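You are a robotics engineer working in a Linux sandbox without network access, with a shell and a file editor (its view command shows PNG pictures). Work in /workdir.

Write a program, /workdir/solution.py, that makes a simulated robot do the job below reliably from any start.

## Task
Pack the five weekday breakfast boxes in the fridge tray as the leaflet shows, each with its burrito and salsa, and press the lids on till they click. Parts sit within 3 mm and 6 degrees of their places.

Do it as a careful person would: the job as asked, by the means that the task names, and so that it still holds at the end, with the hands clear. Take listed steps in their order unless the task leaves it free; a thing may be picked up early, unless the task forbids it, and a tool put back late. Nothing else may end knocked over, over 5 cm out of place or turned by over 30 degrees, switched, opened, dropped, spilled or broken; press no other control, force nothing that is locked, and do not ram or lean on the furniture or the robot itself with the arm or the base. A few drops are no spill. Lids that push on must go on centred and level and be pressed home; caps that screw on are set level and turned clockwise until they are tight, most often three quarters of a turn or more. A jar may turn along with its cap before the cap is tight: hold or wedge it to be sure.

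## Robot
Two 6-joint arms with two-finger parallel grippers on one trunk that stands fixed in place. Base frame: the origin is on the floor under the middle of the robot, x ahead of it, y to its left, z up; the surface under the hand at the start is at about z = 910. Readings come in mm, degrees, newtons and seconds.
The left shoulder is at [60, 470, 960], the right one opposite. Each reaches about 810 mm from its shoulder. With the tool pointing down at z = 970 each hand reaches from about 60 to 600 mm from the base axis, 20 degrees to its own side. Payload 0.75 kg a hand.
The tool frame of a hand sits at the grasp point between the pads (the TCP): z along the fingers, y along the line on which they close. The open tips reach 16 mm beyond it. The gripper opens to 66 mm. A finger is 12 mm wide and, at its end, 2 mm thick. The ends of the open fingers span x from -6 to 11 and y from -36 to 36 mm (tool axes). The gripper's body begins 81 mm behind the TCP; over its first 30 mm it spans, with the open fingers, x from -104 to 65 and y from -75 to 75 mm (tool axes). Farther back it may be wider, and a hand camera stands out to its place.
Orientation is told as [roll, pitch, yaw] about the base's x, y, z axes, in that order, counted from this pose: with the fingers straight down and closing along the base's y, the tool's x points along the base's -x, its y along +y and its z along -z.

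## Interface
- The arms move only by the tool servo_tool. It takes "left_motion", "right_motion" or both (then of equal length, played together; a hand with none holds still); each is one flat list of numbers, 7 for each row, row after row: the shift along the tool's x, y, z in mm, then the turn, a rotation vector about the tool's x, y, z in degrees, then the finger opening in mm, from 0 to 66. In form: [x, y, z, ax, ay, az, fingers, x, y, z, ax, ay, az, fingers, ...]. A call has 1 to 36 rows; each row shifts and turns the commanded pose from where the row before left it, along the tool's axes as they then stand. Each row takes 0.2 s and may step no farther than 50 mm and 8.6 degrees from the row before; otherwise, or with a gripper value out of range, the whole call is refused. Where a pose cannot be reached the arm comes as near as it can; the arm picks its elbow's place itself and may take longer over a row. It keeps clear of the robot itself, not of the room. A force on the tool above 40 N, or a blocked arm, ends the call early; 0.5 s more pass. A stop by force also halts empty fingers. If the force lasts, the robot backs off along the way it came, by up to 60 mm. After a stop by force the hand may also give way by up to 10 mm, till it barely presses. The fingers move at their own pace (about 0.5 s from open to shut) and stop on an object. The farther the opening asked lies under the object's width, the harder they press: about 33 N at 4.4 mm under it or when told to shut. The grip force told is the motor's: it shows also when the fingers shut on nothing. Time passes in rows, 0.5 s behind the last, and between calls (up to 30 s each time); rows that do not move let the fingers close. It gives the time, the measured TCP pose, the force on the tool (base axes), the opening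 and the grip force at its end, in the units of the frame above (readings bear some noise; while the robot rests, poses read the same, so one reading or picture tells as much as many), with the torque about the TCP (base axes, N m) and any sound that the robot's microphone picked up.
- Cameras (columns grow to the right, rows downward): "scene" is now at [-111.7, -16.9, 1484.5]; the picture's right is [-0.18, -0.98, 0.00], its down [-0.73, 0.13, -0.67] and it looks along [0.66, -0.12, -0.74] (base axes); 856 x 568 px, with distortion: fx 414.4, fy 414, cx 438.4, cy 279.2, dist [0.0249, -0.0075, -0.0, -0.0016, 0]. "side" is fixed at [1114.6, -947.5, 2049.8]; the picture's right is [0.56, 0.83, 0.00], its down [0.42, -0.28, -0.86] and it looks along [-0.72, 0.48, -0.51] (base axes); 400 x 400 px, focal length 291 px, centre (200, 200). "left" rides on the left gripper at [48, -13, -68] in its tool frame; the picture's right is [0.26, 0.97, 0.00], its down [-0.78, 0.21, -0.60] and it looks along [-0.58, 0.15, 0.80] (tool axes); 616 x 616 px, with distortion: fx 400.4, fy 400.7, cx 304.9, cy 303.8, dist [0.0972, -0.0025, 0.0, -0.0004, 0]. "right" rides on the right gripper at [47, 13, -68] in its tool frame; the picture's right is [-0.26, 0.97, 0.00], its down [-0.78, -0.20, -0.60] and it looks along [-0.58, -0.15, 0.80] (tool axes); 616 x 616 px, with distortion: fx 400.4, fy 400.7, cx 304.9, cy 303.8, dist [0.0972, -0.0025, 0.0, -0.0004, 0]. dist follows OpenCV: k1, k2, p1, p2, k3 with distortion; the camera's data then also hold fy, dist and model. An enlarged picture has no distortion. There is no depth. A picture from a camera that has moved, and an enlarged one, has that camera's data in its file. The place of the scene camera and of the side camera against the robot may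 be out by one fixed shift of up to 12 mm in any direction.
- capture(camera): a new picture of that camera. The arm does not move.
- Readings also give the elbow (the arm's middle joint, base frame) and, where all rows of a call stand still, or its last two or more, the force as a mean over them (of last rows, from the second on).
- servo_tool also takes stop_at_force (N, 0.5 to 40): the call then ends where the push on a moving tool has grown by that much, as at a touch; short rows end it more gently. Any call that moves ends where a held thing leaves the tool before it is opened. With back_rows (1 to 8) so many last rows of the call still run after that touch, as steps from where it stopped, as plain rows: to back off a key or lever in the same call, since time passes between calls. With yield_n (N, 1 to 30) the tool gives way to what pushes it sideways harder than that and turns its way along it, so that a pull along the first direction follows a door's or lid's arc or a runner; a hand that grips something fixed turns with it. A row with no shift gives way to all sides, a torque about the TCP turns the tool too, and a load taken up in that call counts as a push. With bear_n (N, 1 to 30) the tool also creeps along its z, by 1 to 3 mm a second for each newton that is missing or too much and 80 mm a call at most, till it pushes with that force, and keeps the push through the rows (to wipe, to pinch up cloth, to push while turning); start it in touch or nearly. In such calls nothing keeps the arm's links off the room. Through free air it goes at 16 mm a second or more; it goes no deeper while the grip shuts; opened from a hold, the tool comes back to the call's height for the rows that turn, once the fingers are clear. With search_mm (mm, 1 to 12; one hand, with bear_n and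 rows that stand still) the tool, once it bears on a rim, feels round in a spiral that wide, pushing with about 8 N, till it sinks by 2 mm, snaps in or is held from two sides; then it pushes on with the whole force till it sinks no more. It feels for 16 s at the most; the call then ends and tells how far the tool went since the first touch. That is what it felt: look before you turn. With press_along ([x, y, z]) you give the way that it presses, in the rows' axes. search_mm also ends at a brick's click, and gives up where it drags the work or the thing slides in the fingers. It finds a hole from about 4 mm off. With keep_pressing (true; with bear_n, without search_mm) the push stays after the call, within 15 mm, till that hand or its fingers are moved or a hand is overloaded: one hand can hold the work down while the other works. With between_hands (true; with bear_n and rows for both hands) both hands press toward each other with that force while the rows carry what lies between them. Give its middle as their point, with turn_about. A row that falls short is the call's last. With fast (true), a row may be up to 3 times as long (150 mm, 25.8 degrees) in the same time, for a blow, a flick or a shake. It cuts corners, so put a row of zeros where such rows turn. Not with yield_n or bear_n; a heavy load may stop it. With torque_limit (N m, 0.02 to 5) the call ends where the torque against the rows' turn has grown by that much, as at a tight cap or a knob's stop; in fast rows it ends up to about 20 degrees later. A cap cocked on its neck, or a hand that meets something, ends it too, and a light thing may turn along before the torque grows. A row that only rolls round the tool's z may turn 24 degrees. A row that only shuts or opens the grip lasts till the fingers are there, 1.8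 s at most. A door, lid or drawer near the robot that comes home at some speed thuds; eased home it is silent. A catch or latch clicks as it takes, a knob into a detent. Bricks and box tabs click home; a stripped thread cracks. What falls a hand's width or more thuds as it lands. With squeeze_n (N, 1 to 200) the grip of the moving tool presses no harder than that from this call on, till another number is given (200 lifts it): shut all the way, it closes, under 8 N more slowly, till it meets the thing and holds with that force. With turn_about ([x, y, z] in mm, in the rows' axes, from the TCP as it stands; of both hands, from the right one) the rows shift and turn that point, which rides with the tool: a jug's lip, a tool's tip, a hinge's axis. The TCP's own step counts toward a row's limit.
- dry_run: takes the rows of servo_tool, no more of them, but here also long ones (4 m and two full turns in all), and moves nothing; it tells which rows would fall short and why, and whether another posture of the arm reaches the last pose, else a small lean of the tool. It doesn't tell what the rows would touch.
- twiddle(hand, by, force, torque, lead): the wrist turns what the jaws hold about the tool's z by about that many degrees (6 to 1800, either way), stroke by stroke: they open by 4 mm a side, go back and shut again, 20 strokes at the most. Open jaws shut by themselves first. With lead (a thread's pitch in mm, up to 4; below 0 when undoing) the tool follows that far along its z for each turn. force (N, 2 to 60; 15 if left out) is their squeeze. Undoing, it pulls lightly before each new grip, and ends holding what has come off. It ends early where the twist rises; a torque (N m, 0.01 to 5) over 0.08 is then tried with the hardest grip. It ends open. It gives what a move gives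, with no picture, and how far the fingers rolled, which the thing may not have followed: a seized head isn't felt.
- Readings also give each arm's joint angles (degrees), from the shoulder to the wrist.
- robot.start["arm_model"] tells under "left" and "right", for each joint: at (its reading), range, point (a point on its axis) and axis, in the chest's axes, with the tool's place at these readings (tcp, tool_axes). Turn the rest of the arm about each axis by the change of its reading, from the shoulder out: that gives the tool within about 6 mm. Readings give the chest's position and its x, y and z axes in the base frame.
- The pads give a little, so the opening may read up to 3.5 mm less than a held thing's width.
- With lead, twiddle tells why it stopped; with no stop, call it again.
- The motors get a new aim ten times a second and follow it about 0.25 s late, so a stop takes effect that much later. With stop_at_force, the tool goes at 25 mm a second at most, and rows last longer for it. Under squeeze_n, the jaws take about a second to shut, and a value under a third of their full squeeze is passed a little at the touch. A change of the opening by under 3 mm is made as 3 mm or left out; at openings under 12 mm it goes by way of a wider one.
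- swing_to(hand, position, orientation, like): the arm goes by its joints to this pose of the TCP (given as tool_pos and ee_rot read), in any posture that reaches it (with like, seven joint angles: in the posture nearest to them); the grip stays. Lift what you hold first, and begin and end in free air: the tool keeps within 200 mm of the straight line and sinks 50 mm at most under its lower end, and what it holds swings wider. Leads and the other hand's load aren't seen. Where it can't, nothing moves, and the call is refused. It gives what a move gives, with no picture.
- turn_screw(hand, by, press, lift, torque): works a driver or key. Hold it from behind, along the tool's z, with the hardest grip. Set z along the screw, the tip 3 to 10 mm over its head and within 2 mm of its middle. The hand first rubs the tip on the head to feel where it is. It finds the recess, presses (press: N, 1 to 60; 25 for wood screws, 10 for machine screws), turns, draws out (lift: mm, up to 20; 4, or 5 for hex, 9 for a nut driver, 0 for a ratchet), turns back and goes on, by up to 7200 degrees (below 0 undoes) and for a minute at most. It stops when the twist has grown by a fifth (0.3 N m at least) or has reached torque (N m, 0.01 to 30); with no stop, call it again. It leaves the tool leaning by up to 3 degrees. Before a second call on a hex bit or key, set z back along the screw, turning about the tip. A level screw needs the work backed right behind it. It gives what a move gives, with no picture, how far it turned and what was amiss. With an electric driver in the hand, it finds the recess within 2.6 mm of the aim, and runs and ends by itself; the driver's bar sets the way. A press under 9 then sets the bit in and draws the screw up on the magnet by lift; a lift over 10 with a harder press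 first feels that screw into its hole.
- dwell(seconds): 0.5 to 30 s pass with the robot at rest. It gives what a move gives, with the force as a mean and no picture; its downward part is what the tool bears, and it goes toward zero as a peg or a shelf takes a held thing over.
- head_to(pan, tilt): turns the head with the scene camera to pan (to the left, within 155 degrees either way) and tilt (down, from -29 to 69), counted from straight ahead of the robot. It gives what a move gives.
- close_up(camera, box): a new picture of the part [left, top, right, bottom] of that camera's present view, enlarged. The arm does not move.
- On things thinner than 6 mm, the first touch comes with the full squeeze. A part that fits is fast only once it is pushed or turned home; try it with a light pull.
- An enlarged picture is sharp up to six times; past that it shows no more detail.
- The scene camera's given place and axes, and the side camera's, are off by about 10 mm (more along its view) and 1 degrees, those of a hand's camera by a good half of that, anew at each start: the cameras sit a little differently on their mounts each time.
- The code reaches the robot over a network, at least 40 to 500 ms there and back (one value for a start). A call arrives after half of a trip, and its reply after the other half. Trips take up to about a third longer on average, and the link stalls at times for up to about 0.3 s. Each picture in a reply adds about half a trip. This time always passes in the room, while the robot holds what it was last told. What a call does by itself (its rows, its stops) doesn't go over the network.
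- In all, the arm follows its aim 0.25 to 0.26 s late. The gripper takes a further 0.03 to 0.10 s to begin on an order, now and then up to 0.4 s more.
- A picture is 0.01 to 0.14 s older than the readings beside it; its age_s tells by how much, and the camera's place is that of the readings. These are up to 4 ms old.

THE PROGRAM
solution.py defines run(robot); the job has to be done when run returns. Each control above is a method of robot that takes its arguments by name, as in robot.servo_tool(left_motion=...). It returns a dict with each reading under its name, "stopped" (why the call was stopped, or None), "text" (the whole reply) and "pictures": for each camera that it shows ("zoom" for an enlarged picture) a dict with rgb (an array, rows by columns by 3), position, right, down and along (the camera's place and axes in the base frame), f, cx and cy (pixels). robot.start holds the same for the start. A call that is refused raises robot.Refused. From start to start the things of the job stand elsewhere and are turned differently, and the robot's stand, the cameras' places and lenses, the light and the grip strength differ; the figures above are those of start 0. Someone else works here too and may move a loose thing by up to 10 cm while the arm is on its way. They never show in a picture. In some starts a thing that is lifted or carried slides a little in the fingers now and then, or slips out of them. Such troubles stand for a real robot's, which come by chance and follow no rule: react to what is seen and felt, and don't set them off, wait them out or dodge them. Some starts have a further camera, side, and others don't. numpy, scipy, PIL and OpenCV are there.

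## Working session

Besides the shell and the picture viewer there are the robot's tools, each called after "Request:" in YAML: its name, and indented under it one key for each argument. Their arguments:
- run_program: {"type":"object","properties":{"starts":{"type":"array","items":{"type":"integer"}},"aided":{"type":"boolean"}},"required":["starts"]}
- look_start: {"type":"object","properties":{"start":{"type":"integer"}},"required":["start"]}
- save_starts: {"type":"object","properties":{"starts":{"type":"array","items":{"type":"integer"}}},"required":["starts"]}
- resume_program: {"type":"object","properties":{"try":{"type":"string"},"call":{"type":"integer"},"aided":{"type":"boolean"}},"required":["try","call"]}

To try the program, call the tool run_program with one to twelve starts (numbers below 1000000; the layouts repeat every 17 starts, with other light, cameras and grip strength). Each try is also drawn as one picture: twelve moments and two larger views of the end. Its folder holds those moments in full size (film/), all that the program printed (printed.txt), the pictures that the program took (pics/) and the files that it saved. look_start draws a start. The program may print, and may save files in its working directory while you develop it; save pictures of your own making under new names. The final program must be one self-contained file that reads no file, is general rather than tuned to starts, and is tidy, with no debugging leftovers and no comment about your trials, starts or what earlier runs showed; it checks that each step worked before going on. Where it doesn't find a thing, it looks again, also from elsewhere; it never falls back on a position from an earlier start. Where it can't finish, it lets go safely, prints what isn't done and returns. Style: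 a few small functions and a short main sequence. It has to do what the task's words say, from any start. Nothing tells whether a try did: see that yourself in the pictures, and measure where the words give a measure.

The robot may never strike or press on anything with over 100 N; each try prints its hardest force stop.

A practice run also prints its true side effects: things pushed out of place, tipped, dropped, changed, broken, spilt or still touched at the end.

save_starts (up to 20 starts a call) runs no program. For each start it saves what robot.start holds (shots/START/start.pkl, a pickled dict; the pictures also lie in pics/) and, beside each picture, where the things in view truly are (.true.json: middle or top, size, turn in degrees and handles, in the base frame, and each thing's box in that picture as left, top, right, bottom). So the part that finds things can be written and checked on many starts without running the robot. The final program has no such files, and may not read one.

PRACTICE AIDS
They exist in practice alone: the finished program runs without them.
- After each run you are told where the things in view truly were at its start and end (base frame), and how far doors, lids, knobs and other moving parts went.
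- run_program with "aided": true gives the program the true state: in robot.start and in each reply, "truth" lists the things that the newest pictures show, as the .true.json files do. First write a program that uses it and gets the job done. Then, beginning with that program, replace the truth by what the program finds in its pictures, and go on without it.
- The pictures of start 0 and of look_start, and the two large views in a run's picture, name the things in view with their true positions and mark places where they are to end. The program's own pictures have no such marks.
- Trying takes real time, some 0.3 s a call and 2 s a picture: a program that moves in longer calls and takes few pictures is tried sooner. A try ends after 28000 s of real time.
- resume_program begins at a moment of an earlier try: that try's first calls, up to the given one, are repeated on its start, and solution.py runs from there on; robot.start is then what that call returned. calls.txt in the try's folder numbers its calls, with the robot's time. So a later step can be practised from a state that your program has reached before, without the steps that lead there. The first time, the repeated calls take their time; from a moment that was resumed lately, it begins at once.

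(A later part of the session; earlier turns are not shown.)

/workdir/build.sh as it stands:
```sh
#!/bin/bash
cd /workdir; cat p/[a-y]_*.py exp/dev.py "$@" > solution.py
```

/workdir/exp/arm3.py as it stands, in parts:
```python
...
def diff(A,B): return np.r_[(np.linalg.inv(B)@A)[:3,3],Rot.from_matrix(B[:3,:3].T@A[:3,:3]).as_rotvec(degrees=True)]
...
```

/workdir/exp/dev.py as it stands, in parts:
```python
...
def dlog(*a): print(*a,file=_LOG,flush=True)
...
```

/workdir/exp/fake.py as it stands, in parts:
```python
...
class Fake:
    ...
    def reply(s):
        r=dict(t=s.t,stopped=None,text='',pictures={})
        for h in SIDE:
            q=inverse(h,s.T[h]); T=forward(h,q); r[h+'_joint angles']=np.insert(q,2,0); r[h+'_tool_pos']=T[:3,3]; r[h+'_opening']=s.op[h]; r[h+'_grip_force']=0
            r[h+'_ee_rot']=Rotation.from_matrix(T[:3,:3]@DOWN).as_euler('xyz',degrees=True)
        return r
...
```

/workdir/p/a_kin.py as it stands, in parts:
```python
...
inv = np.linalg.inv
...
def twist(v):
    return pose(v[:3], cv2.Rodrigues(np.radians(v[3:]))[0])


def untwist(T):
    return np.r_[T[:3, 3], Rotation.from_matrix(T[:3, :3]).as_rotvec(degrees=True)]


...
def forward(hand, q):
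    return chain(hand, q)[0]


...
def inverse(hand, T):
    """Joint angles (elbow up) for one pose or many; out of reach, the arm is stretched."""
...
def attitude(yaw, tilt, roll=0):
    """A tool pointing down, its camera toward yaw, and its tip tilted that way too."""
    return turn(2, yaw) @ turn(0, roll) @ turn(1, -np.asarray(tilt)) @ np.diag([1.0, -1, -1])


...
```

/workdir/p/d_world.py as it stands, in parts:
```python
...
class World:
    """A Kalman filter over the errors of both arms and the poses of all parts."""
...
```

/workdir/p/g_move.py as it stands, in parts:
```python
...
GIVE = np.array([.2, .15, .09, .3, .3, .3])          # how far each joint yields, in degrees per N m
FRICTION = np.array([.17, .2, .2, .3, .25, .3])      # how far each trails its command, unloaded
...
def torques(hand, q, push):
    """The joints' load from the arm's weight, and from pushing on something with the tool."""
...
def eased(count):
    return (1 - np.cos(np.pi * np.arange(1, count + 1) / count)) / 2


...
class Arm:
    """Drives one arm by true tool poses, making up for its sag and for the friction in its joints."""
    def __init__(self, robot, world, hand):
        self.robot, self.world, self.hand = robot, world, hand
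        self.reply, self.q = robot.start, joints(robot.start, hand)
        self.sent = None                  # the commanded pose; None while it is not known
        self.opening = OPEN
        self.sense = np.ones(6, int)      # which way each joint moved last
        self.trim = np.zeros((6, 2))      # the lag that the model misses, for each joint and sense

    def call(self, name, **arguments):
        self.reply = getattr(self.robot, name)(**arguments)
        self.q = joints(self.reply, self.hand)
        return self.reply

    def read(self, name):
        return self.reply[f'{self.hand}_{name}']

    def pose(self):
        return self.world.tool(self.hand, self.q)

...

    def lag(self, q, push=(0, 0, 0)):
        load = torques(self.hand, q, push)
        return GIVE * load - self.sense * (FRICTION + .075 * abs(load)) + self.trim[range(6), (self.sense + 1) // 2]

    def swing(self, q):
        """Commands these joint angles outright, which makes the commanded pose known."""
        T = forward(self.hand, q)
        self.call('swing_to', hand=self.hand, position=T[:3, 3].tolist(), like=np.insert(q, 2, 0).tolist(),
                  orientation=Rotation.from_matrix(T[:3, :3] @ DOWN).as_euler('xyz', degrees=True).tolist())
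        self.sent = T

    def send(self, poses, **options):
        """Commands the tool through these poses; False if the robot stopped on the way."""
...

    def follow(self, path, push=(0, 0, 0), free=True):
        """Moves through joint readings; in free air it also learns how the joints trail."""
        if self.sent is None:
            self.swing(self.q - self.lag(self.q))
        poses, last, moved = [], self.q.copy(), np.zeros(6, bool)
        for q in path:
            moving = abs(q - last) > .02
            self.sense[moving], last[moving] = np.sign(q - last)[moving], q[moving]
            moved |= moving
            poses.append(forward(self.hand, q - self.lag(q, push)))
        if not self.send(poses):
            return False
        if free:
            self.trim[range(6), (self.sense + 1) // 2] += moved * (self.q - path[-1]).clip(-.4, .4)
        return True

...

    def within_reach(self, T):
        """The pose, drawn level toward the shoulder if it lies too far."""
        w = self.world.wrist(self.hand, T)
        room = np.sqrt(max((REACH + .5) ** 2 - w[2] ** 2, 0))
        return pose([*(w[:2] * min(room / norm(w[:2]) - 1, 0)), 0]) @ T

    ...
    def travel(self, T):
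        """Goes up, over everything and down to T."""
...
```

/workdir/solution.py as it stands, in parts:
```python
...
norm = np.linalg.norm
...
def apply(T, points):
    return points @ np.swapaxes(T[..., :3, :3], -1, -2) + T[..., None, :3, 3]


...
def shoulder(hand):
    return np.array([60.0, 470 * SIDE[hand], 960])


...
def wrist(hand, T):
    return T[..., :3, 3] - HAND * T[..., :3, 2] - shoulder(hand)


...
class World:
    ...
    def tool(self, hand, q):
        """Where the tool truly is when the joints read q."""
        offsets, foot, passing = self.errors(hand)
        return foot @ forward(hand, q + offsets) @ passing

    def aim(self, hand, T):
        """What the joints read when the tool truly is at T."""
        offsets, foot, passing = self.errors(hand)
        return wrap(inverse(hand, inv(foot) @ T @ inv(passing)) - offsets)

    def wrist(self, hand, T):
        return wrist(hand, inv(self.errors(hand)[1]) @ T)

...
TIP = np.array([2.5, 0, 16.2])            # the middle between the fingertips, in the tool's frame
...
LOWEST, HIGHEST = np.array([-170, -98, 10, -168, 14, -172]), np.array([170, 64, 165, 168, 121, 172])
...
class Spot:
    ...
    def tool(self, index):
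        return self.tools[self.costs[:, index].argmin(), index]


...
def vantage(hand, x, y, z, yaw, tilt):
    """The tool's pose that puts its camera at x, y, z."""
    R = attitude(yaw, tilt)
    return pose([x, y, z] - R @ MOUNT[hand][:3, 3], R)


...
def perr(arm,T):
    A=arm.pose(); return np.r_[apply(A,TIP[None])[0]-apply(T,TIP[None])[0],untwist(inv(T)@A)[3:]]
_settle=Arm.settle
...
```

Request:
run_program:
  starts: [17,2]

```text
start 17: the program ran to its end; ended at 69 s after 72 calls; force stops 0; side effects: none; picture: runs/011_start17/film.png
truly, at the start (base frame, mm): fridge tray middle [546.0, -74.0, 918.0], turned -90.0 degrees; breakfast box middle [434.0, 292.0, 926.0], turned -178.0 degrees; red-taped burrito middle [359.0, 158.0, 931.0], turned -98.0 degrees; salsa cup middle [329.0, -268.0, 930.0], turned 153.0 degrees; breakfast box middle [620.0, 261.0, 926.0], turned 177.0 degrees; green-taped burrito middle [371.0, -130.0, 931.0], turned -91.0 degrees; salsa cup middle [367.0, -193.0, 930.0], turned -77.0 degrees; breakfast box middle [734.0, 276.0, 926.0], turned 9.0 degrees; red-taped burrito middle [352.0, 0.0, 931.0], turned -92.0 degrees; salsa cup middle [402.0, -268.0, 930.0], turned -170.0 degrees; breakfast box middle [337.0, 303.0, 926.0], turned 171.0 degrees; green-taped burrito middle [362.0, 75.0, 931.0], turned -95.0 degrees; salsa cup middle [286.0, -386.0, 930.0], turned 150.0 degrees; breakfast box middle [520.0, 285.0, 926.0], turned 179.0 degrees; red-taped burrito middle [364.0, -71.0, 931.0], turned -89.0 degrees; salsa cup middle [403.0, -345.0, 930.0], turned 102.0 degrees
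truly, at the end (base frame, mm): fridge tray middle [546.0, -74.0, 918.0], turned -90.0 degrees; breakfast box middle [434.0, 292.0, 926.0], turned -178.0 degrees; red-taped burrito middle [359.0, 158.0, 931.0], turned -98.0 degrees; salsa cup middle [329.0, -268.0, 930.0], turned 153.0 degrees; breakfast box middle [620.0, 261.0, 926.0], turned 177.0 degrees; green-taped burrito middle [371.0, -130.0, 931.0], turned -91.0 degrees; salsa cup middle [367.0, -193.0, 930.0], turned -77.0 degrees; breakfast box middle [734.0, 276.0, 926.0], turned 9.0 degrees; red-taped burrito middle [352.0, 0.0, 931.0], turned -92.0 degrees; salsa cup middle [402.0, -268.0, 930.0], turned -170.0 degrees; breakfast box middle [337.0, 303.0, 926.0], turned 171.0 degrees; green-taped burrito middle [362.0, 75.0, 931.0], turned -95.0 degrees; salsa cup middle [286.0, -386.0, 930.0], turned 150.0 degrees; breakfast box middle [520.0, 285.0, 926.0], turned 179.0 degrees; red-taped burrito middle [364.0, -71.0, 931.0], turned -89.0 degrees; salsa cup middle [403.0, -345.0, 930.0], turned 102.0 degrees

start 2: the program ran to its end; ended at 62 s after 72 calls; force stops 0; side effects: none; picture: runs/011_start2/film.png
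truly, at the start (base frame, mm): fridge tray middle [548.0, -85.0, 918.0], turned -89.0 degrees; breakfast box middle [421.0, 309.0, 926.0], turned -174.0 degrees; red-taped burrito middle [354.0, 160.0, 931.0], turned -95.0 degrees; salsa cup middle [328.0, -209.0, 930.0], turned -80.0 degrees; breakfast box middle [632.0, 254.0, 926.0], turned 167.0 degrees; green-taped burrito middle [359.0, -137.0, 931.0], turned -79.0 degrees; salsa cup middle [399.0, -208.0, 930.0], turned -88.0 degrees; breakfast box middle [784.0, 241.0, 926.0], turned -58.0 degrees; red-taped burrito middle [367.0, 6.0, 931.0], turned -95.0 degrees; salsa cup middle [402.0, -342.0, 930.0], turned -81.0 degrees; breakfast box middle [317.0, 350.0, 926.0], turned -169.0 degrees; green-taped burrito middle [349.0, 74.0, 931.0], turned -97.0 degrees; salsa cup middle [310.0, -346.0, 930.0], turned -92.0 degrees; breakfast box middle [516.0, 279.0, 926.0], turned -177.0 degrees; red-taped burrito middle [346.0, -66.0, 931.0], turned -90.0 degrees; salsa cup middle [306.0, -277.0, 930.0], turned -168.0 degrees
truly, at the end (base frame, mm): fridge tray middle [548.0, -85.0, 918.0], turned -89.0 degrees; breakfast box middle [421.0, 309.0, 926.0], turned -174.0 degrees; red-taped burrito middle [354.0, 160.0, 931.0], turned -95.0 degrees; salsa cup middle [328.0, -209.0, 930.0], turned -80.0 degrees; breakfast box middle [632.0, 254.0, 926.0], turned 167.0 degrees; green-taped burrito middle [359.0, -137.0, 931.0], turned -79.0 degrees; salsa cup middle [399.0, -208.0, 930.0], turned -88.0 degrees; breakfast box middle [784.0, 241.0, 926.0], turned -58.0 degrees; red-taped burrito middle [367.0, 6.0, 931.0], turned -95.0 degrees; salsa cup middle [402.0, -342.0, 930.0], turned -81.0 degrees;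 breakfast box middle [317.0, 350.0, 926.0], turned -169.0 degrees; green-taped burrito middle [349.0, 74.0, 931.0], turned -97.0 degrees; salsa cup middle [310.0, -346.0, 930.0], turned -92.0 degrees; breakfast box middle [516.0, 279.0, 926.0], turned -177.0 degrees; red-taped burrito middle [346.0, -66.0, 931.0], turned -90.0 degrees; salsa cup middle [306.0, -277.0, 930.0], turned -168.0 degrees
```

```bash
cd /workdir; paste <(sed 's/  */ /g' runs/011_start17/log.txt | tr -d '[]' | awk '{printf "%s dm %5s %5s %5s %5s %5s %5s  e %5s %5s %5s %5s %5s %5s\n",$1,$10,$11,$12,$13,$14,$15,$17,$18,$19,$20,$21,$22}') <(sed 's/  */ /g' runs/011_start2/log.txt | tr -d '[]' | awk '{printf "| e %5s %5s %5s %5s %5s %5s\n",$17,$18,$19,$20,$21,$22}')
```

```text
0 dm   -0. -0.01  0.09    0. -0.01    0.  e  0.25  1.24 -0.03 -0.02  0.47  0.19	| e -0.03  1.29  0.05 -0.02  0.18  0.09
0 dm    0.    0.    0. -0.06    0.    0.  e  0.25  1.24 -0.03 -0.08  0.47  0.19	| e -0.03  1.27  0.06 -0.02  0.13  0.09
0 dm   -0. -0.01  0.01    0. -0.05    0.  e  0.25  1.23 -0.03 -0.08  0.42  0.19	| e -0.03  1.27  0.07 -0.02  0.12  0.09
0 dm   -0.    0.    0.   -0. -0.01    0.  e  0.24  1.23 -0.03 -0.08   0.4  0.19	| e -0.02  1.26  0.14 -0.02  0.12  0.09
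0 dm    0. -0.06  0.07    0.    0.    0.  e  0.24  1.17  0.05 -0.08   0.4  0.19	| e -0.03  1.25  0.15 -0.02  0.12  0.09
y dm   -0. -0.02  0.01 -0.08  0.02    0.  e  0.08  1.06  0.16 -0.06  0.38 -0.02	| e -0.19  1.15  0.25  0.08  0.08 -0.12
y dm    0.   -0. -0.01    0.  0.01  0.05  e -0.09  0.96  0.25  0.04  0.35 -0.18	| e -0.09  0.99  0.36  0.17  0.02 -0.21
y dm  0.21  0.02    0. -0.12 -0.05  0.21  e -0.04  0.89  0.35  0.02  0.25 -0.18	| e -0.15   0.9  0.44  0.24    0. -0.31
y dm  0.26 -0.04   -0. -0.15  0.01  0.37  e  0.06  0.76  0.45 -0.04  0.22 -0.01	| e  -0.2  0.81  0.55  0.25 -0.03 -0.38
y dm  0.02  0.01 -0.08 -0.04  0.03 -0.05  e  0.24  0.87  0.27 -0.18  0.29  0.14	| e -0.03  0.88  0.47  0.11 -0.04 -0.14
y dm -0.28 -0.01    0.  0.09 -0.02 -0.34  e  0.12  0.95  0.17 -0.18  0.31  0.01	| e  0.13  0.97  0.37  0.01    0. -0.03
y dm -0.25   -0.    0.  0.16  0.02 -0.41  e  0.04  1.05  0.07 -0.12  0.37 -0.19	| e  0.14  1.05  0.27 -0.05  0.06 -0.04
y dm -0.08   -0.    0. -0.04 -0.06  0.06  e  0.13  1.14 -0.03 -0.26  0.36  0.08	| e  0.16  1.13  0.17 -0.08  0.08  0.06
y dm   -0.   -0.  0.09    0. -0.05   -0.  e  0.29  1.23 -0.03 -0.36  0.35  0.28	| e  0.03  1.15  0.26 -0.08  0.07  -0.1
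y dm  -0.1 -0.07  0.01   0.1  0.01 -0.18  e  0.35  1.25 -0.12 -0.35   0.4  0.31	| e  0.19  1.23  0.18 -0.18   0.1  0.11
j5 dm  -0.3 -0.13   0.2   0.6 -0.13 -0.44  e  0.05  1.12  0.08  0.25  0.27 -0.33	| e  0.19  1.22  0.18 -0.12   0.1 -0.09
j5 dm  0.01  0.01    0. -0.42 -0.05  0.92  e  0.06  1.12  0.08 -0.17  0.22  0.39	| e  0.18  1.22  0.25 -0.01  0.18 -0.09
j5 dm  0.01 -0.01  0.09 -0.09  0.02 -0.01  e  0.07  1.12  0.17 -0.25  0.24  0.18	| e  0.17  1.22  0.25   -0.  0.19 -0.31
j5 dm -0.08    0.  0.01  0.37 -0.07 -0.17  e -0.01  1.12  0.18  0.12  0.17 -0.19	| e  0.16  1.22  0.25 -0.12  0.09  0.05
j5 dm -0.03 -0.19    0.  0.06    0. -0.08  e -0.04  0.93  0.18  0.18  0.17 -0.47	| e  0.15  1.14  0.26 -0.12  0.09 -0.15
j5 dm   -0. -0.01    0.    0. -0.01   -0.  e -0.05  0.92  0.18  0.18  0.16 -0.27	| e  0.15  1.14  0.27 -0.12  0.09  0.11
j5 dm  0.01    0.  0.07    0.  0.01  0.01  e -0.04  0.93  0.25  0.18  0.17 -0.06	| e  0.15  1.13  0.28 -0.12  0.09  0.31
j5 dm    0.    0.    0.    0. -0.05    0.  e -0.04  0.93  0.25  0.18  0.12  0.14	| e  0.16  1.14  0.28 -0.12  0.07  0.51
j5 dm  0.01 -0.01  0.13    0. -0.24 -0.35  e -0.03  0.92  0.38  0.18 -0.12 -0.02	| e  0.13  1.13  0.28  0.16  0.18 -0.11
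j5 dm    0.    0.    0.   -0. -0.01  0.01  e -0.02  0.92  0.38  0.18 -0.13  0.19	| e  0.13  1.13  0.28  0.16  0.19  0.08
j5 dm -0.14 -0.07    0.   0.4  0.09 -0.97  e -0.16  0.85  0.38  0.58 -0.03 -0.58	| e  0.14  1.13  0.28 -0.18  0.21  0.48
j0 dm  0.06 -0.01    0. -0.17 -0.01  0.29  e -0.31  0.84  0.38  0.41 -0.04 -0.29	| e -0.04  1.08  0.28 -0.08 -0.02  0.21
j0 dm  0.18  0.01  0.06 -0.14  0.03  0.28  e -0.33  0.85  0.44  0.26 -0.02 -0.01	| e  0.06  1.05  0.37 -0.08 -0.13  0.56
j0 dm  0.35 -0.03  0.04 -0.01 -0.15  0.03  e -0.18  0.83  0.48  0.25 -0.17  0.02	| e -0.11  1.07  0.32 -0.02  0.21  0.11
j0 dm  0.23  0.01 -0.01 -0.01  0.19 -0.16  e -0.15  0.83  0.47  0.24  0.02 -0.15	| e -0.04  1.06  0.34  0.04  0.19  0.36
j0 dm   0.3  0.02  0.04  -0.3  -0.1  0.44  e -0.05  0.85  0.51 -0.07 -0.08  0.29	| e -0.06  1.04  0.35 -0.22  0.18  0.37
j0 dm -0.01   -0.    0.  0.03 -0.01 -0.26  e  0.15  0.85  0.51 -0.04 -0.09  0.04	| e  0.25  1.02  0.35 -0.26  0.22  0.17
j0 dm -0.09 -0.02  0.07 -0.43 -0.09  0.47  e  0.26  0.82  0.58 -0.47 -0.18  0.51	| e  0.24  1.02  0.38  -0.1  0.17  0.01
j0 dm -0.02 -0.01    0.  0.04    0. -0.05  e  0.44  0.82  0.58 -0.43 -0.18  0.46	| e  0.17  1.02  0.36  0.08  0.22 -0.09
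j0 dm -0.56 -0.05 -0.02  0.57  0.26 -0.27  e  0.08  0.76  0.56  0.14  0.08   0.2	| e  0.07  0.95  0.36  0.22  0.19  -0.4
j0 dm -0.29  0.02 -0.01  0.21  0.01 -0.41  e -0.01  0.78  0.55  0.35  0.09 -0.21	| e  0.08  0.94  0.36  0.25  0.08 -0.23
j0 dm -0.19 -0.03    0. -0.07 -0.01 -0.28  e   -0.  0.75  0.56  0.29  0.08 -0.49	| e  0.06  0.96  0.33  0.28 -0.08 -0.27
j2 dm -0.01   -0.  0.01 -0.08  -0.1   0.3  e -0.01  0.75  0.36  0.21 -0.02 -0.19	| e -0.02  0.95  0.14  0.28 -0.08 -0.39
j2 dm  0.06 -0.02  0.01 -0.24  0.21  0.55  e  0.05  0.73  0.17 -0.03  0.18  0.36	| e -0.03  0.94  0.08  0.28 -0.11 -0.39
j2 dm  0.01   -0.  0.01 -0.01 -0.01  0.02  e  0.06  0.73 -0.02 -0.04  0.18  0.38	| e -0.02  0.93  0.16  0.24 -0.15 -0.33
j2 dm    0.  0.02  0.05  0.32  0.03 -0.73  e  0.06  0.75 -0.17  0.28  0.21 -0.35	| e -0.04  0.93  0.26 -0.02  -0.1  0.41
j2 dm  0.02  0.01   0.1 -0.06  0.01  0.06  e  0.09  0.76 -0.27  0.22  0.22 -0.29	| e -0.03  0.92  0.28 -0.06 -0.18  0.06
j2 dm -0.03 -0.02  0.03  0.04 -0.03 -0.09  e  0.06  0.74 -0.04  0.27  0.19 -0.38	| e -0.03  0.85  0.48 -0.06 -0.12   0.1
j2 dm  0.02 -0.01  0.01 -0.04  0.12 -0.01  e  0.08  0.74  0.17  0.22  0.31 -0.39	| e  0.01  0.86  0.68 -0.11  0.07  0.11
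j2 dm -0.11 -0.01  0.01 -0.08 -0.28  0.12  e -0.04  0.73  0.38  0.15  0.03 -0.27	| e    0.  0.86  0.78 -0.12  0.07  0.11
j2 dm   -0.  0.01  -0.1  0.01  0.04 -0.01  e -0.04  0.74  0.48  0.16  0.07 -0.29	| e -0.01  0.85  0.78 -0.09  0.08  0.11
j2 dm  0.02  0.02 -0.02 -0.01  0.02  0.02  e -0.02  0.76  0.66  0.15  0.09 -0.27	| e -0.02  0.85  0.78 -0.03  0.15  0.04
j2 dm -0.02 -0.02 -0.42  0.03  0.23 -0.02  e -0.03  0.73  0.43  0.18  0.32 -0.29	| e -0.03  0.83  0.68 -0.02  0.27  0.11
j3 dm  0.01  0.01    0.   0.3 -0.16    0.  e -0.02  0.74  0.43  0.28  0.16 -0.29	| e  0.05  0.84  0.64 -0.22   0.3  0.21
j3 dm  0.01  0.01 -0.01 -0.03 -0.04  0.06  e -0.01  0.74  0.43  0.05  0.12 -0.23	| e  0.17  0.83  0.58 -0.47  0.26  0.49
j3 dm    0.   -0. -0.01    0.    0. -0.06  e -0.01  0.74  0.42 -0.15  0.12 -0.29	| e  0.29  0.83  0.58  -0.4  0.28  0.61
j3 dm -0.02 -0.01  0.02  0.03 -0.22  0.62  e -0.03  0.73  0.44 -0.32  -0.1  0.33	| e  0.24  0.82  0.58 -0.22  0.28  0.31
j3 dm -0.01 -0.01  0.01   0.3  0.01  0.08  e -0.04  0.72  0.44 -0.22 -0.09  0.41	| e  0.27  0.82  0.56 -0.39  0.32  0.31
j3 dm    0.  0.01 -0.02  0.27  0.01 -0.66  e -0.04  0.73  0.43  0.25 -0.08 -0.25	| e  0.26  0.82  0.48 -0.18  0.32  0.31
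j3 dm  -0.1 -0.01  0.02  0.11 -0.02 -0.23  e -0.15  0.72  0.45  0.56  -0.1 -0.48	| e  0.23  0.82  0.48  0.08  0.37  0.22
j3 dm  0.04    0.   -0. -0.67  0.19  0.29  e  -0.1  0.72  0.45   0.1  0.09 -0.19	| e  0.26  0.83  0.48 -0.08  0.28  0.47
j3 dm    0.    0. -0.07    0.    0.    0.  e  -0.1  0.72  0.38   0.3  0.09 -0.19	| e  0.26  0.82  0.47  0.12  0.29  0.47
j3 dm   -0.    0.    0.  0.01  0.01    0.  e -0.11  0.72  0.38   0.5   0.1 -0.19	| e  0.18  0.82  0.46  0.33  0.29 -0.13
j3 dm  0.09    0.    0.  -0.8 -0.05  0.58  e -0.02  0.72  0.38  -0.1  0.05  0.39	| e  0.18  0.85  0.43  0.14  0.32  0.06
r dm -0.02  0.04   -0.  0.07  0.12 -0.06  e -0.06  0.26  0.41 -0.09 -0.08   0.2	| e  0.13  0.32  0.49  0.12 -0.01 -0.11
r dm  0.22  0.08 -0.31 -0.32  0.08  0.45  e  0.16  0.22   1.1 -0.41 -0.06  0.59	| e  0.15   0.2   1.2  0.05 -0.05 -0.17
r dm  0.38  0.89 -0.09  0.51  0.01 -0.18  e  0.04  0.11  1.01  -0.4 -0.11  0.29	| e -0.06   0.2  0.89 -0.22 -0.06 -0.01
r dm -0.03  0.02 -0.03   0.5 -0.16  0.45  e  -0.1  0.63  1.04 -0.14  0.23 -0.27	| e -0.09  0.73  0.86 -0.06  0.15 -0.33
r dm  0.03    0. -0.63   0.1 -0.08  0.67  e -0.04  0.89  0.91 -0.02  0.21 -0.09	| e  0.04  0.97  0.77  -0.1  0.19  0.01
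r dm  -0.3 -0.51 -0.54  0.05 -0.39  0.46  e  0.16  0.88  1.37    0. -0.06 -0.13	| e  0.24  1.25  0.75  0.06  0.53 -0.03
r dm -0.02 -0.02 -1.32  0.05 -0.32  0.02  e -0.11  0.83  1.05  0.05  0.12 -0.36	| e -0.12  1.13  0.75  0.17  0.41 -0.13
r dm   1.1  0.39 -0.88 -0.08 -0.14  0.75  e -0.01  0.22  1.17    0. -0.03  0.27	| e  0.18  0.15  1.06 -0.33  0.23  0.37
r dm   1.2  0.45 -0.32  0.37 -0.07  0.63  e  0.19  0.17  0.97 -0.63  -0.1  0.64	| e -0.22  0.25  0.98  -0.1  0.09 -0.01
r dm  -0.1  0.07 -0.18  0.68  0.28 -0.47  e  0.21  0.21  0.76 -0.01 -0.31  0.11	| e -0.09  0.29  0.86    0. -0.12 -0.05
r dm  -0.1  0.01 -0.03 -0.61  0.64  0.47  e  0.36  0.22  0.67 -0.36 -0.17  0.51	| e  0.18  0.34  0.77 -0.08 -0.07  0.27
r dm  -0.2  0.01  0.09   0.4   1.1 -0.55  e  0.19  0.28 -0.24  0.15 -0.07 -0.06	| e  0.07  0.37  0.29  0.17 -0.52 -0.14
```

```bash
cd /workdir; cat > exp/e5.py <<'E'
def run(robot):
    world=World(); arm=Arm(robot,world,'right'); rng=np.random.default_rng(1); h='right'
    T=pose((420,-300,1010),attitude(10,30)); q=inverse(h,T); arm.swing(q)
    def rep(tag):
        q=inverse(h,arm.sent); X=untwist(inv(arm.sent)@forward(h,arm.q)); dlog('%-6s'%tag,'%5.1f'%arm.reply['t'],' '.join('%5.2f'%v for v in arm.q-q),'|',' '.join('%5.2f'%v for v in X))
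    def rows(R): arm.call('servo_tool',right_motion=[float(v) for r in R for v in (*r,66)])
    def degauss():
        a=np.array([0]+[8*(1-k/12)*(-1)**k for k in range(13)]); rows([(0,d,0,0,0,0) for d in np.diff(a)])
    for i in range(4): degauss(); rep('deg')
    for i in range(8):
        arm.send([arm.sent@twist(np.r_[0,0,0,0,.2,0])]); rep('pitch')
        rows([(0,0,0,0,0,0)]*2); rep(' zero')
        degauss(); rep(' deg')
    for i in range(6):
        arm.send([arm.sent@twist(np.r_[0,0,0,0,.002,0])]); rep('tiny')
    for i in range(6):
        rows([(0,.01,0,0,0,0)]); rep('tinyy')
    q=inverse(h,arm.sent)
    for i in range(8):
        q=q+[0,0,.2,0,0,0]; arm.swing(q); rep('swing')
E
./build.sh exp/e5.py
```

```text
(no output)
```

Request:
run_program:
  starts: [17]

```text
start 17: the program ran to its end; ended at 78 s after 49 calls; force stops 0; side effects: none; picture: runs/012_start17/film.png
truly, at the start (base frame, mm): fridge tray middle [546.0, -74.0, 918.0], turned -90.0 degrees; breakfast box middle [434.0, 292.0, 926.0], turned -178.0 degrees; red-taped burrito middle [359.0, 158.0, 931.0], turned -98.0 degrees; salsa cup middle [329.0, -268.0, 930.0], turned 153.0 degrees; breakfast box middle [620.0, 261.0, 926.0], turned 177.0 degrees; green-taped burrito middle [371.0, -130.0, 931.0], turned -91.0 degrees; salsa cup middle [367.0, -193.0, 930.0], turned -77.0 degrees; breakfast box middle [734.0, 276.0, 926.0], turned 9.0 degrees; red-taped burrito middle [352.0, 0.0, 931.0], turned -92.0 degrees; salsa cup middle [402.0, -268.0, 930.0], turned -170.0 degrees; breakfast box middle [337.0, 303.0, 926.0], turned 171.0 degrees; green-taped burrito middle [362.0, 75.0, 931.0], turned -95.0 degrees; salsa cup middle [286.0, -386.0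, 930.0], turned 150.0 degrees; breakfast box middle [520.0, 285.0, 926.0], turned 179.0 degrees; red-taped burrito middle [364.0, -71.0, 931.0], turned -89.0 degrees; salsa cup middle [403.0, -345.0, 930.0], turned 102.0 degrees
truly, at the end (base frame, mm): fridge tray middle [546.0, -74.0, 918.0], turned -90.0 degrees; breakfast box middle [434.0, 292.0, 926.0], turned -178.0 degrees; red-taped burrito middle [359.0, 158.0, 931.0], turned -98.0 degrees; salsa cup middle [329.0, -268.0, 930.0], turned 153.0 degrees; breakfast box middle [620.0, 261.0, 926.0], turned 177.0 degrees; green-taped burrito middle [371.0, -130.0, 931.0], turned -91.0 degrees; salsa cup middle [367.0, -193.0, 930.0], turned -77.0 degrees; breakfast box middle [734.0, 276.0, 926.0], turned 9.0 degrees; red-taped burrito middle [352.0, 0.0, 931.0], turned -92.0 degrees; salsa cup middle [402.0, -268.0, 930.0], turned -170.0 degrees; breakfast box middle [337.0, 303.0, 926.0], turned 171.0 degrees; green-taped burrito middle [362.0, 75.0, 931.0], turned -95.0 degrees; salsa cup middle [286.0, -386.0, 930.0], turned 150.0 degrees; breakfast box middle [520.0, 285.0, 926.0], turned 179.0 degrees; red-taped burrito middle [364.0, -71.0, 931.0], turned -89.0 degrees; salsa cup middle [403.0, -345.0, 930.0], turned 102.0 degrees
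```

```bash
cd /workdir; cat runs/012_start17/log.txt
```

```text
deg      6.6  0.04  0.93  0.37 -0.17  0.21 -0.02 | -5.76  0.81  7.24 -0.58 -1.36 -0.40
deg      9.9  0.24  0.87  0.34 -0.18  0.33  0.26 | -6.00 -0.33  6.52 -0.52 -1.37 -0.28
deg     13.3 -0.04  0.83  0.26 -0.02  0.41 -0.05 | -5.32  1.16  6.25 -0.55 -1.38 -0.22
deg     16.6 -0.05  0.83  0.26 -0.04  0.32 -0.19 | -5.01  1.14  6.27 -0.52 -1.30 -0.36
pitch   17.5 -0.09  0.92  0.09  0.13  0.57 -0.35 | -5.01  1.14  6.22 -0.53 -1.50 -0.36
 zero   18.6 -0.09  0.92  0.09  0.13  0.57 -0.35 | -5.01  1.14  6.22 -0.53 -1.50 -0.36
 deg    21.9  0.09  0.83  0.21 -0.00  0.46  0.07 | -5.34  0.26  5.89 -0.48 -1.37 -0.19
pitch   22.9  0.05  0.91  0.05  0.17  0.70 -0.10 | -5.36  0.26  5.87 -0.48 -1.57 -0.19
 zero   24.0  0.05  0.91  0.04  0.17  0.71 -0.10 | -5.33  0.26  5.83 -0.48 -1.57 -0.19
 deg    27.3  0.06  0.92  0.11  0.02  0.49 -0.04 | -4.99  0.25  6.11 -0.49 -1.40 -0.26
pitch   28.2  0.02  1.00 -0.05  0.19  0.73 -0.21 | -5.01  0.25  6.10 -0.49 -1.60 -0.26
 zero   29.4  0.02  1.00 -0.06  0.19  0.74 -0.21 | -4.98  0.26  6.05 -0.49 -1.60 -0.26
 deg    32.7  0.03  0.91  0.29 -0.23  0.14  0.09 | -4.81  0.73  6.71 -0.55 -1.16 -0.32
pitch   33.6 -0.02  0.99  0.13 -0.00  0.38 -0.09 | -4.90  0.67  6.69 -0.52 -1.38 -0.28
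 zero   34.7 -0.01  0.98  0.14 -0.01  0.38 -0.09 | -4.93  0.66  6.65 -0.52 -1.37 -0.28
 deg    38.1 -0.02  0.98  0.24  0.04 -0.00 -0.26 | -4.51  0.13  7.02 -0.34 -1.15 -0.43
pitch   39.0 -0.06  1.06  0.08  0.22  0.24 -0.43 | -4.54  0.13  7.01 -0.34 -1.35 -0.43
 zero   40.1 -0.06  0.99  0.08  0.22  0.24 -0.44 | -4.32  0.16  6.55 -0.32 -1.28 -0.42
 deg    43.4 -0.05  0.86  0.28  0.10  0.27 -0.28 | -5.35  0.75  6.43 -0.43 -1.34 -0.37
pitch   44.3 -0.07  0.97  0.09  0.19  0.36 -0.36 | -4.68  0.55  6.48 -0.41 -1.37 -0.36
 zero   45.4 -0.07  0.94  0.12  0.15  0.29 -0.28 | -4.57  0.58  6.42 -0.40 -1.30 -0.30
 deg    48.8  0.08  0.89  0.21  0.01  0.24  0.03 | -4.97 -0.07  6.25 -0.40 -1.24 -0.23
pitch   49.7 -0.01  0.98  0.12  0.07  0.37  0.06 | -4.96  0.45  6.57 -0.47 -1.38 -0.08
 zero   50.8  0.02  0.96  0.14  0.10  0.35  0.00 | -5.08  0.17  6.49 -0.42 -1.37 -0.15
 deg    54.1  0.03  0.86  0.34 -0.02  0.22 -0.05 | -5.68  0.52  6.55 -0.46 -1.31 -0.31
pitch   55.0 -0.01  0.94  0.10  0.17  0.47 -0.23 | -5.13  0.40  6.23 -0.44 -1.44 -0.30
 zero   56.1 -0.02  0.94  0.10  0.17  0.49 -0.24 | -5.19  0.44  6.25 -0.45 -1.46 -0.30
 deg    59.5 -0.21  0.92  0.10  0.29  0.19 -0.28 | -4.06  0.97  6.34 -0.33 -1.22 -0.09
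tiny    60.4 -0.21  0.92  0.18  0.29  0.19 -0.28 | -4.61  1.10  6.61 -0.35 -1.30 -0.10
tiny    61.3 -0.19  0.92  0.18  0.29  0.20 -0.28 | -4.66  1.02  6.58 -0.34 -1.30 -0.11
tiny    62.2 -0.19  0.92  0.17  0.29  0.21 -0.28 | -4.63  1.03  6.54 -0.35 -1.30 -0.11
tiny    63.1 -0.19  0.92  0.17  0.29  0.21 -0.28 | -4.63  1.03  6.54 -0.35 -1.30 -0.11
tiny    64.1 -0.19  0.92  0.17  0.29  0.21 -0.29 | -4.63  1.03  6.54 -0.35 -1.31 -0.11
tiny    65.0 -0.19  0.87  0.16  0.30  0.21 -0.29 | -4.48  1.04  6.23 -0.33 -1.26 -0.10
tinyy   65.9 -0.13  0.85  0.19  0.27  0.17 -0.29 | -4.51  0.65  6.11 -0.29 -1.21 -0.18
tinyy   66.8 -0.13  0.84  0.19  0.26  0.17 -0.28 | -4.49  0.65  6.06 -0.29 -1.20 -0.17
tinyy   67.7 -0.12  0.85  0.19  0.26  0.17 -0.27 | -4.51  0.61  6.08 -0.29 -1.21 -0.17
tinyy   68.7 -0.12  0.85  0.19  0.26  0.17 -0.27 | -4.51  0.61  6.08 -0.29 -1.21 -0.17
tinyy   69.6 -0.12  0.84  0.19  0.20  0.18 -0.28 | -4.45  0.75  6.06 -0.33 -1.19 -0.22
tinyy   70.5 -0.12  0.84  0.19  0.20  0.18 -0.28 | -4.45  0.75  6.06 -0.33 -1.19 -0.22
swing   71.4 -0.11  0.85  0.25  0.20  0.07 -0.29 | -4.60  0.57  6.29 -0.30 -1.16 -0.26
swing   72.3 -0.11  0.84  0.07  0.20  0.06 -0.29 | -3.24  0.29  5.61 -0.24 -0.97 -0.22
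swing   73.3 -0.07  0.84  0.16  0.12  0.06 -0.09 | -3.83  0.33  5.85 -0.29 -1.03 -0.12
swing   74.2 -0.10  0.83  0.16  0.15  0.01 -0.10 | -3.64  0.37  5.82 -0.26 -0.99 -0.09
swing   75.1 -0.08  0.83  0.17  0.07  0.02  0.05 | -3.63  0.48  5.82 -0.31 -0.98 -0.01
swing   76.0  0.02  0.82  0.09  0.01 -0.00  0.21 | -3.06 -0.25  5.35 -0.25 -0.85  0.04
swing   77.0 -0.01  0.74  0.19 -0.01 -0.04  0.22 | -3.34  0.08  5.24 -0.27 -0.83  0.06
swing   77.9  0.01  0.74  0.19 -0.07 -0.06  0.30 | -3.20  0.06  5.20 -0.29 -0.79  0.07
```

```bash
cd /workdir
python3 - <<'E'
import re
s=open('/workdir/p/g_move.py').read()
a=s.index("    def lag(self"); b=s.index("    def swing(self")
s=s[:a]+'''    def command(self, q, sense=0, push=(0, 0, 0)):
        """The angles to ask for to bring the joints to q, moving in these senses (0: staying put)."""
        load = torques(self.hand, q, push)
        trim = (self.trim[0] * (1 - sense) + self.trim[1] * (1 + sense)) / 2
        return q - GIVE * load + sense * (FRICTION + .075 * abs(load)) + trim

'''+s[b:]
a=s.index("    def follow(self"); b=s.index("    def within_reach(self")
s=s[:a]+'''    def follow(self, path, push=(0, 0, 0), learn=.3):
        """Moves through joint readings and ends with the joints at ease; learns how they trail."""
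        if self.sent is None:
            self.swing(self.command(self.q))
        commands, last, sense = [], self.q.copy(), np.zeros(6, int)
        for q in path:
            moving = abs(q - last) > .02
            sense[moving], last[moving] = np.sign(q - last)[moving], q[moving]
            commands.append(self.command(q, sense, push))
        commands += [commands[-1]] * 2 + [self.command(path[-1], 0, push)]
        if not self.send([forward(self.hand, q) for q in commands]):
            return False
        self.trim[(sense + 1) // 2, range(6)] += learn * abs(sense) * (path[-1] - self.q).clip(-.4, .4)
        return True

    def miss(self, T, probes):
        """The joint changes that would bring the tool to T, and its error if only the shoulder made its own."""
        here = apply(self.pose(), probes)
        J = np.array([(apply(self.world.tool(self.hand, self.q + e), probes) - here).ravel() for e in np.eye(6) / 10]).T * 10
        return J, here

    def settle(self, T, tolerance=.7):
        """Sets all joints but the shoulder for T, so that the shoulder alone can lower the tool there."""
        probes = np.array([TIP, TIP, TIP + T[0, :3] * 60, TIP - T[0, :3] * 60])
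        for attempt in range(8):
            q = self.lowered(T)
            here = apply(self.world.tool(self.hand, q), probes)
            error = apply(T, probes) - here
            dlog('      s',error[0],'%.1f'%norm(error,axis=1).max(),q-self.world.aim(self.hand,T))
            if norm(error, axis=1).max() < tolerance + .1 * attempt:
                return True
            J = np.array([(apply(self.world.tool(self.hand, q + e), probes) - here).ravel() for e in np.eye(6)]).T
            step = self.best_step(J, error.ravel(), self.world.aim(self.hand,T)-q)
            dlog('        step',step)
            if not self.follow([self.q + step], learn=.8):
                return False
        return False

    def best_step(self, J, error, exact):
        best = (np.inf,)
        for bits in range(1, 32):
            use = np.insert([bool(bits >> i & 1) for i in range(5)], 1, True)
            A = J[:, use]
            step = np.zeros(6)
            step[use] = np.linalg.solve(A.T @ A + .5 * np.eye(use.sum()), A.T @ error + .5 * exact[use])
            best = min(best, (norm(error - J @ step) ** 2 + (use * [1.2, 0, 1.2, .4, .3, .2]).sum() + .5 * norm(step - exact) ** 2, bits, step))
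        return best[2] * [1, 0, 1, 1, 1, 1]

    def lowered(self, T):
        """The joint readings once the shoulder alone has brought the fingertips to the height that they have at T."""
        q, radius = self.q.copy(), norm((apply(T, TIP[None])[0] - shoulder(self.hand))[:2])
        for _ in range(4):
            q[1] += np.degrees((apply(self.world.tool(self.hand, q), TIP[None]) - apply(T, TIP[None]))[0, 2] / radius)
        return q

    def lifted(self, T, height):
        """The pose to which the shoulder alone lifts the tool from T."""
        radius = norm((T[:3, 3] - shoulder(self.hand))[:2])
        return self.world.tool(self.hand, self.world.aim(self.hand, T) - [0, np.degrees(height / radius), 0, 0, 0, 0])

    def stroke(self, T, **options):
        """Moves the shoulder alone to the height of T."""
        goal = self.lowered(T)
        count = int(abs(goal - self.q).max() / .7) + 1
        return self.follow(self.q + eased(count)[:, None] * (goal - self.q), **options)

'''+s[b:]
s=s.replace('''        self.sense = np.ones(6, int)      # which way each joint moved last
        self.trim = np.zeros((6, 2))      # the lag that the model misses, for each joint and sense''','''        self.trim = np.zeros((2, 6))      # the lag that the model misses, for each sense and joint''')
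s=s.replace("self.swing(self.q - self.lag(self.q))","self.swing(self.command(self.q))")
open('/workdir/p/g_move.py','w').write(s)
E
cat > exp/e6.py <<'E'
def run(robot):
    world=World(); rng=np.random.default_rng(1); D=[]
    arm=Arm(robot,world,'right'); arm.swing(inverse('right',vantage('right',380,-440,1230,-30,25)))
    for i in range(14):
        while True:
            p=[rng.uniform(330,600),rng.uniform(-450,100),985]; w=np.array(p)-shoulder('right'); az=np.degrees(np.arctan2(w[1],w[0]))
            T=pose(p,attitude(az-rng.uniform(15,70),rng.uniform(20,52))); q=inverse('right',T); d=norm(wrist('right',T))
            if (q>LOWEST).all() and (q<HIGHEST).all() and q[5]<0 and (d<602 and d>[350,560,590][i%3]): break
        n=_N[0]; H=arm.lifted(T,35); arm.travel(H); dlog('target',i,'d=%.0f'%d,q,'arrive',perr(arm,H))
        _settle(arm,T); m=_N[0]; q0=arm.q
        arm.stroke(T); dlog('   stroke',perr(arm,T),arm.q-q0,'calls',m-n)
        if abs(perr(arm,T)[2])>1: arm.stroke(T,learn=.8); dlog('   again ',perr(arm,T),arm.q-q0)
        arm.stroke(H); dlog('   up    ',perr(arm,H),arm.q-q0,arm.trim.ravel())
E
./build.sh exp/e6.py; cat > exp/runfake.py <<'E'
import os; os.chdir('/tmp')
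exec(open('/workdir/solution.py').read()); exec(open('/workdir/exp/fake.py').read().replace('pickle.','_pk.'))
run(Fake(0))
E
python3 exp/runfake.py; head -30 /tmp/log.txt
```

```text
   ! 1 swing_to None ['']
   ! 2 servo_tool None ['']
target 0 d=562 [  59.41   41.19   55.28  -34.01   42.33 -133.8 ] arrive [-0.12 -0.12 22.09  0.67  1.87  0.66]
      s [-0.91 -1.62 -0.  ] 2.0 [-0.    0.33 -0.44 -0.11 -0.16  0.  ]
        step [ 0.   -0.    0.59  0.    0.    0.  ]
   ! 3 servo_tool None ['']
      s [-0.76 -1.43 -0.  ] 1.8 [-0.    0.22 -0.23 -0.2  -0.3   0.  ]
        step [ 0.   -0.    0.    0.35  0.54  0.  ]
   ! 4 servo_tool None ['']
      s [-0.61 -1.05 -0.  ] 1.3 [-0.    0.28 -0.46  0.07  0.08  0.  ]
        step [ 0.   -0.    0.39  0.    0.    0.  ]
   ! 5 servo_tool None ['']
      s [-0.47 -0.89 -0.  ] 1.0 [-0.    0.2  -0.31  0.01 -0.01  0.01]
        step [ 0.   -0.    0.    0.19  0.32  0.  ]
   ! 6 servo_tool None ['']
      s [-0.42 -0.69 -0.  ] 0.9 [-0.    0.24 -0.45  0.15  0.21  0.01]
   ! 7 servo_tool None ['']
   stroke [ 0.32  0.48 18.86  0.5   1.4   0.78] [-0.    8.88 -0.13 -0.03 -0.03 -0.  ] calls 5
   ! 8 servo_tool None ['']
   again  [ 0.61  0.91 18.16  0.49  1.42  0.75] [-0.    9.03 -0.26 -0.06 -0.05 -0.  ]
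   ! 9 servo_tool None ['']
   up     [ 0.52  0.75 16.01  0.46  1.33  0.67] [-0.    6.36 -0.39 -0.1  -0.09  0.  ] [ 0.    0.12  0.12  0.    0.05 -0.    0.    0.56  0.49  0.15  0.2   0.  ]
   ! 10 servo_tool None ['']
target 1 d=560 [  57.78   40.47   56.08  -47.62   63.86 -104.71] arrive [-0.27 -1.02 12.99  0.62  0.68  0.77]
      s [-0.37  0.   -0.  ] 0.4 [-0.    0.09 -0.11 -0.11  0.05  0.  ]
   ! 11 servo_tool None ['']
   stroke [ 0.43 -0.46 12.49  0.52  0.73  0.7 ] [-0.    3.32 -0.09 -0.09  0.06 -0.  ] calls 1
   ! 12 servo_tool None ['']
   again  [ 0.74 -0.52 11.86  0.41  0.77  0.63] [-0.    3.45 -0.18 -0.19  0.13 -0.  ]
   ! 13 servo_tool None ['']
```

Request:
run_program:
  starts: [17]

```text
start 17: the program ran to its end; ended at 168 s after 72 calls; force stops 0; side effects: none; picture: runs/013_start17/film.png
truly, at the start (base frame, mm): fridge tray middle [546.0, -74.0, 918.0], turned -90.0 degrees; breakfast box middle [434.0, 292.0, 926.0], turned -178.0 degrees; red-taped burrito middle [359.0, 158.0, 931.0], turned -98.0 degrees; salsa cup middle [329.0, -268.0, 930.0], turned 153.0 degrees; breakfast box middle [620.0, 261.0, 926.0], turned 177.0 degrees; green-taped burrito middle [371.0, -130.0, 931.0], turned -91.0 degrees; salsa cup middle [367.0, -193.0, 930.0], turned -77.0 degrees; breakfast box middle [734.0, 276.0, 926.0], turned 9.0 degrees; red-taped burrito middle [352.0, 0.0, 931.0], turned -92.0 degrees; salsa cup middle [402.0, -268.0, 930.0], turned -170.0 degrees; breakfast box middle [337.0, 303.0, 926.0], turned 171.0 degrees; green-taped burrito middle [362.0, 75.0, 931.0], turned -95.0 degrees; salsa cup middle [286.0, -386.0, 930.0], turned 150.0 degrees; breakfast box middle [520.0, 285.0, 926.0], turned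 179.0 degrees; red-taped burrito middle [364.0, -71.0, 931.0], turned -89.0 degrees; salsa cup middle [403.0, -345.0, 930.0], turned 102.0 degrees
truly, at the end (base frame, mm): fridge tray middle [546.0, -74.0, 918.0], turned -90.0 degrees; breakfast box middle [434.0, 292.0, 926.0], turned -178.0 degrees; red-taped burrito middle [359.0, 158.0, 931.0], turned -98.0 degrees; salsa cup middle [329.0, -268.0, 930.0], turned 153.0 degrees; breakfast box middle [620.0, 261.0, 926.0], turned 177.0 degrees; green-taped burrito middle [371.0, -130.0, 931.0], turned -91.0 degrees; salsa cup middle [367.0, -193.0, 930.0], turned -77.0 degrees; breakfast box middle [734.0, 276.0, 926.0], turned 9.0 degrees; red-taped burrito middle [352.0, 0.0, 931.0], turned -92.0 degrees; salsa cup middle [402.0, -268.0, 930.0], turned -170.0 degrees; breakfast box middle [337.0, 303.0, 926.0], turned 171.0 degrees; green-taped burrito middle [362.0, 75.0, 931.0], turned -95.0 degrees; salsa cup middle [286.0, -386.0, 930.0], turned 150.0 degrees; breakfast box middle [520.0, 285.0, 926.0], turned 179.0 degrees; red-taped burrito middle [364.0, -71.0, 931.0], turned -89.0 degrees; salsa cup middle [403.0, -345.0, 930.0], turned 102.0 degrees
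```

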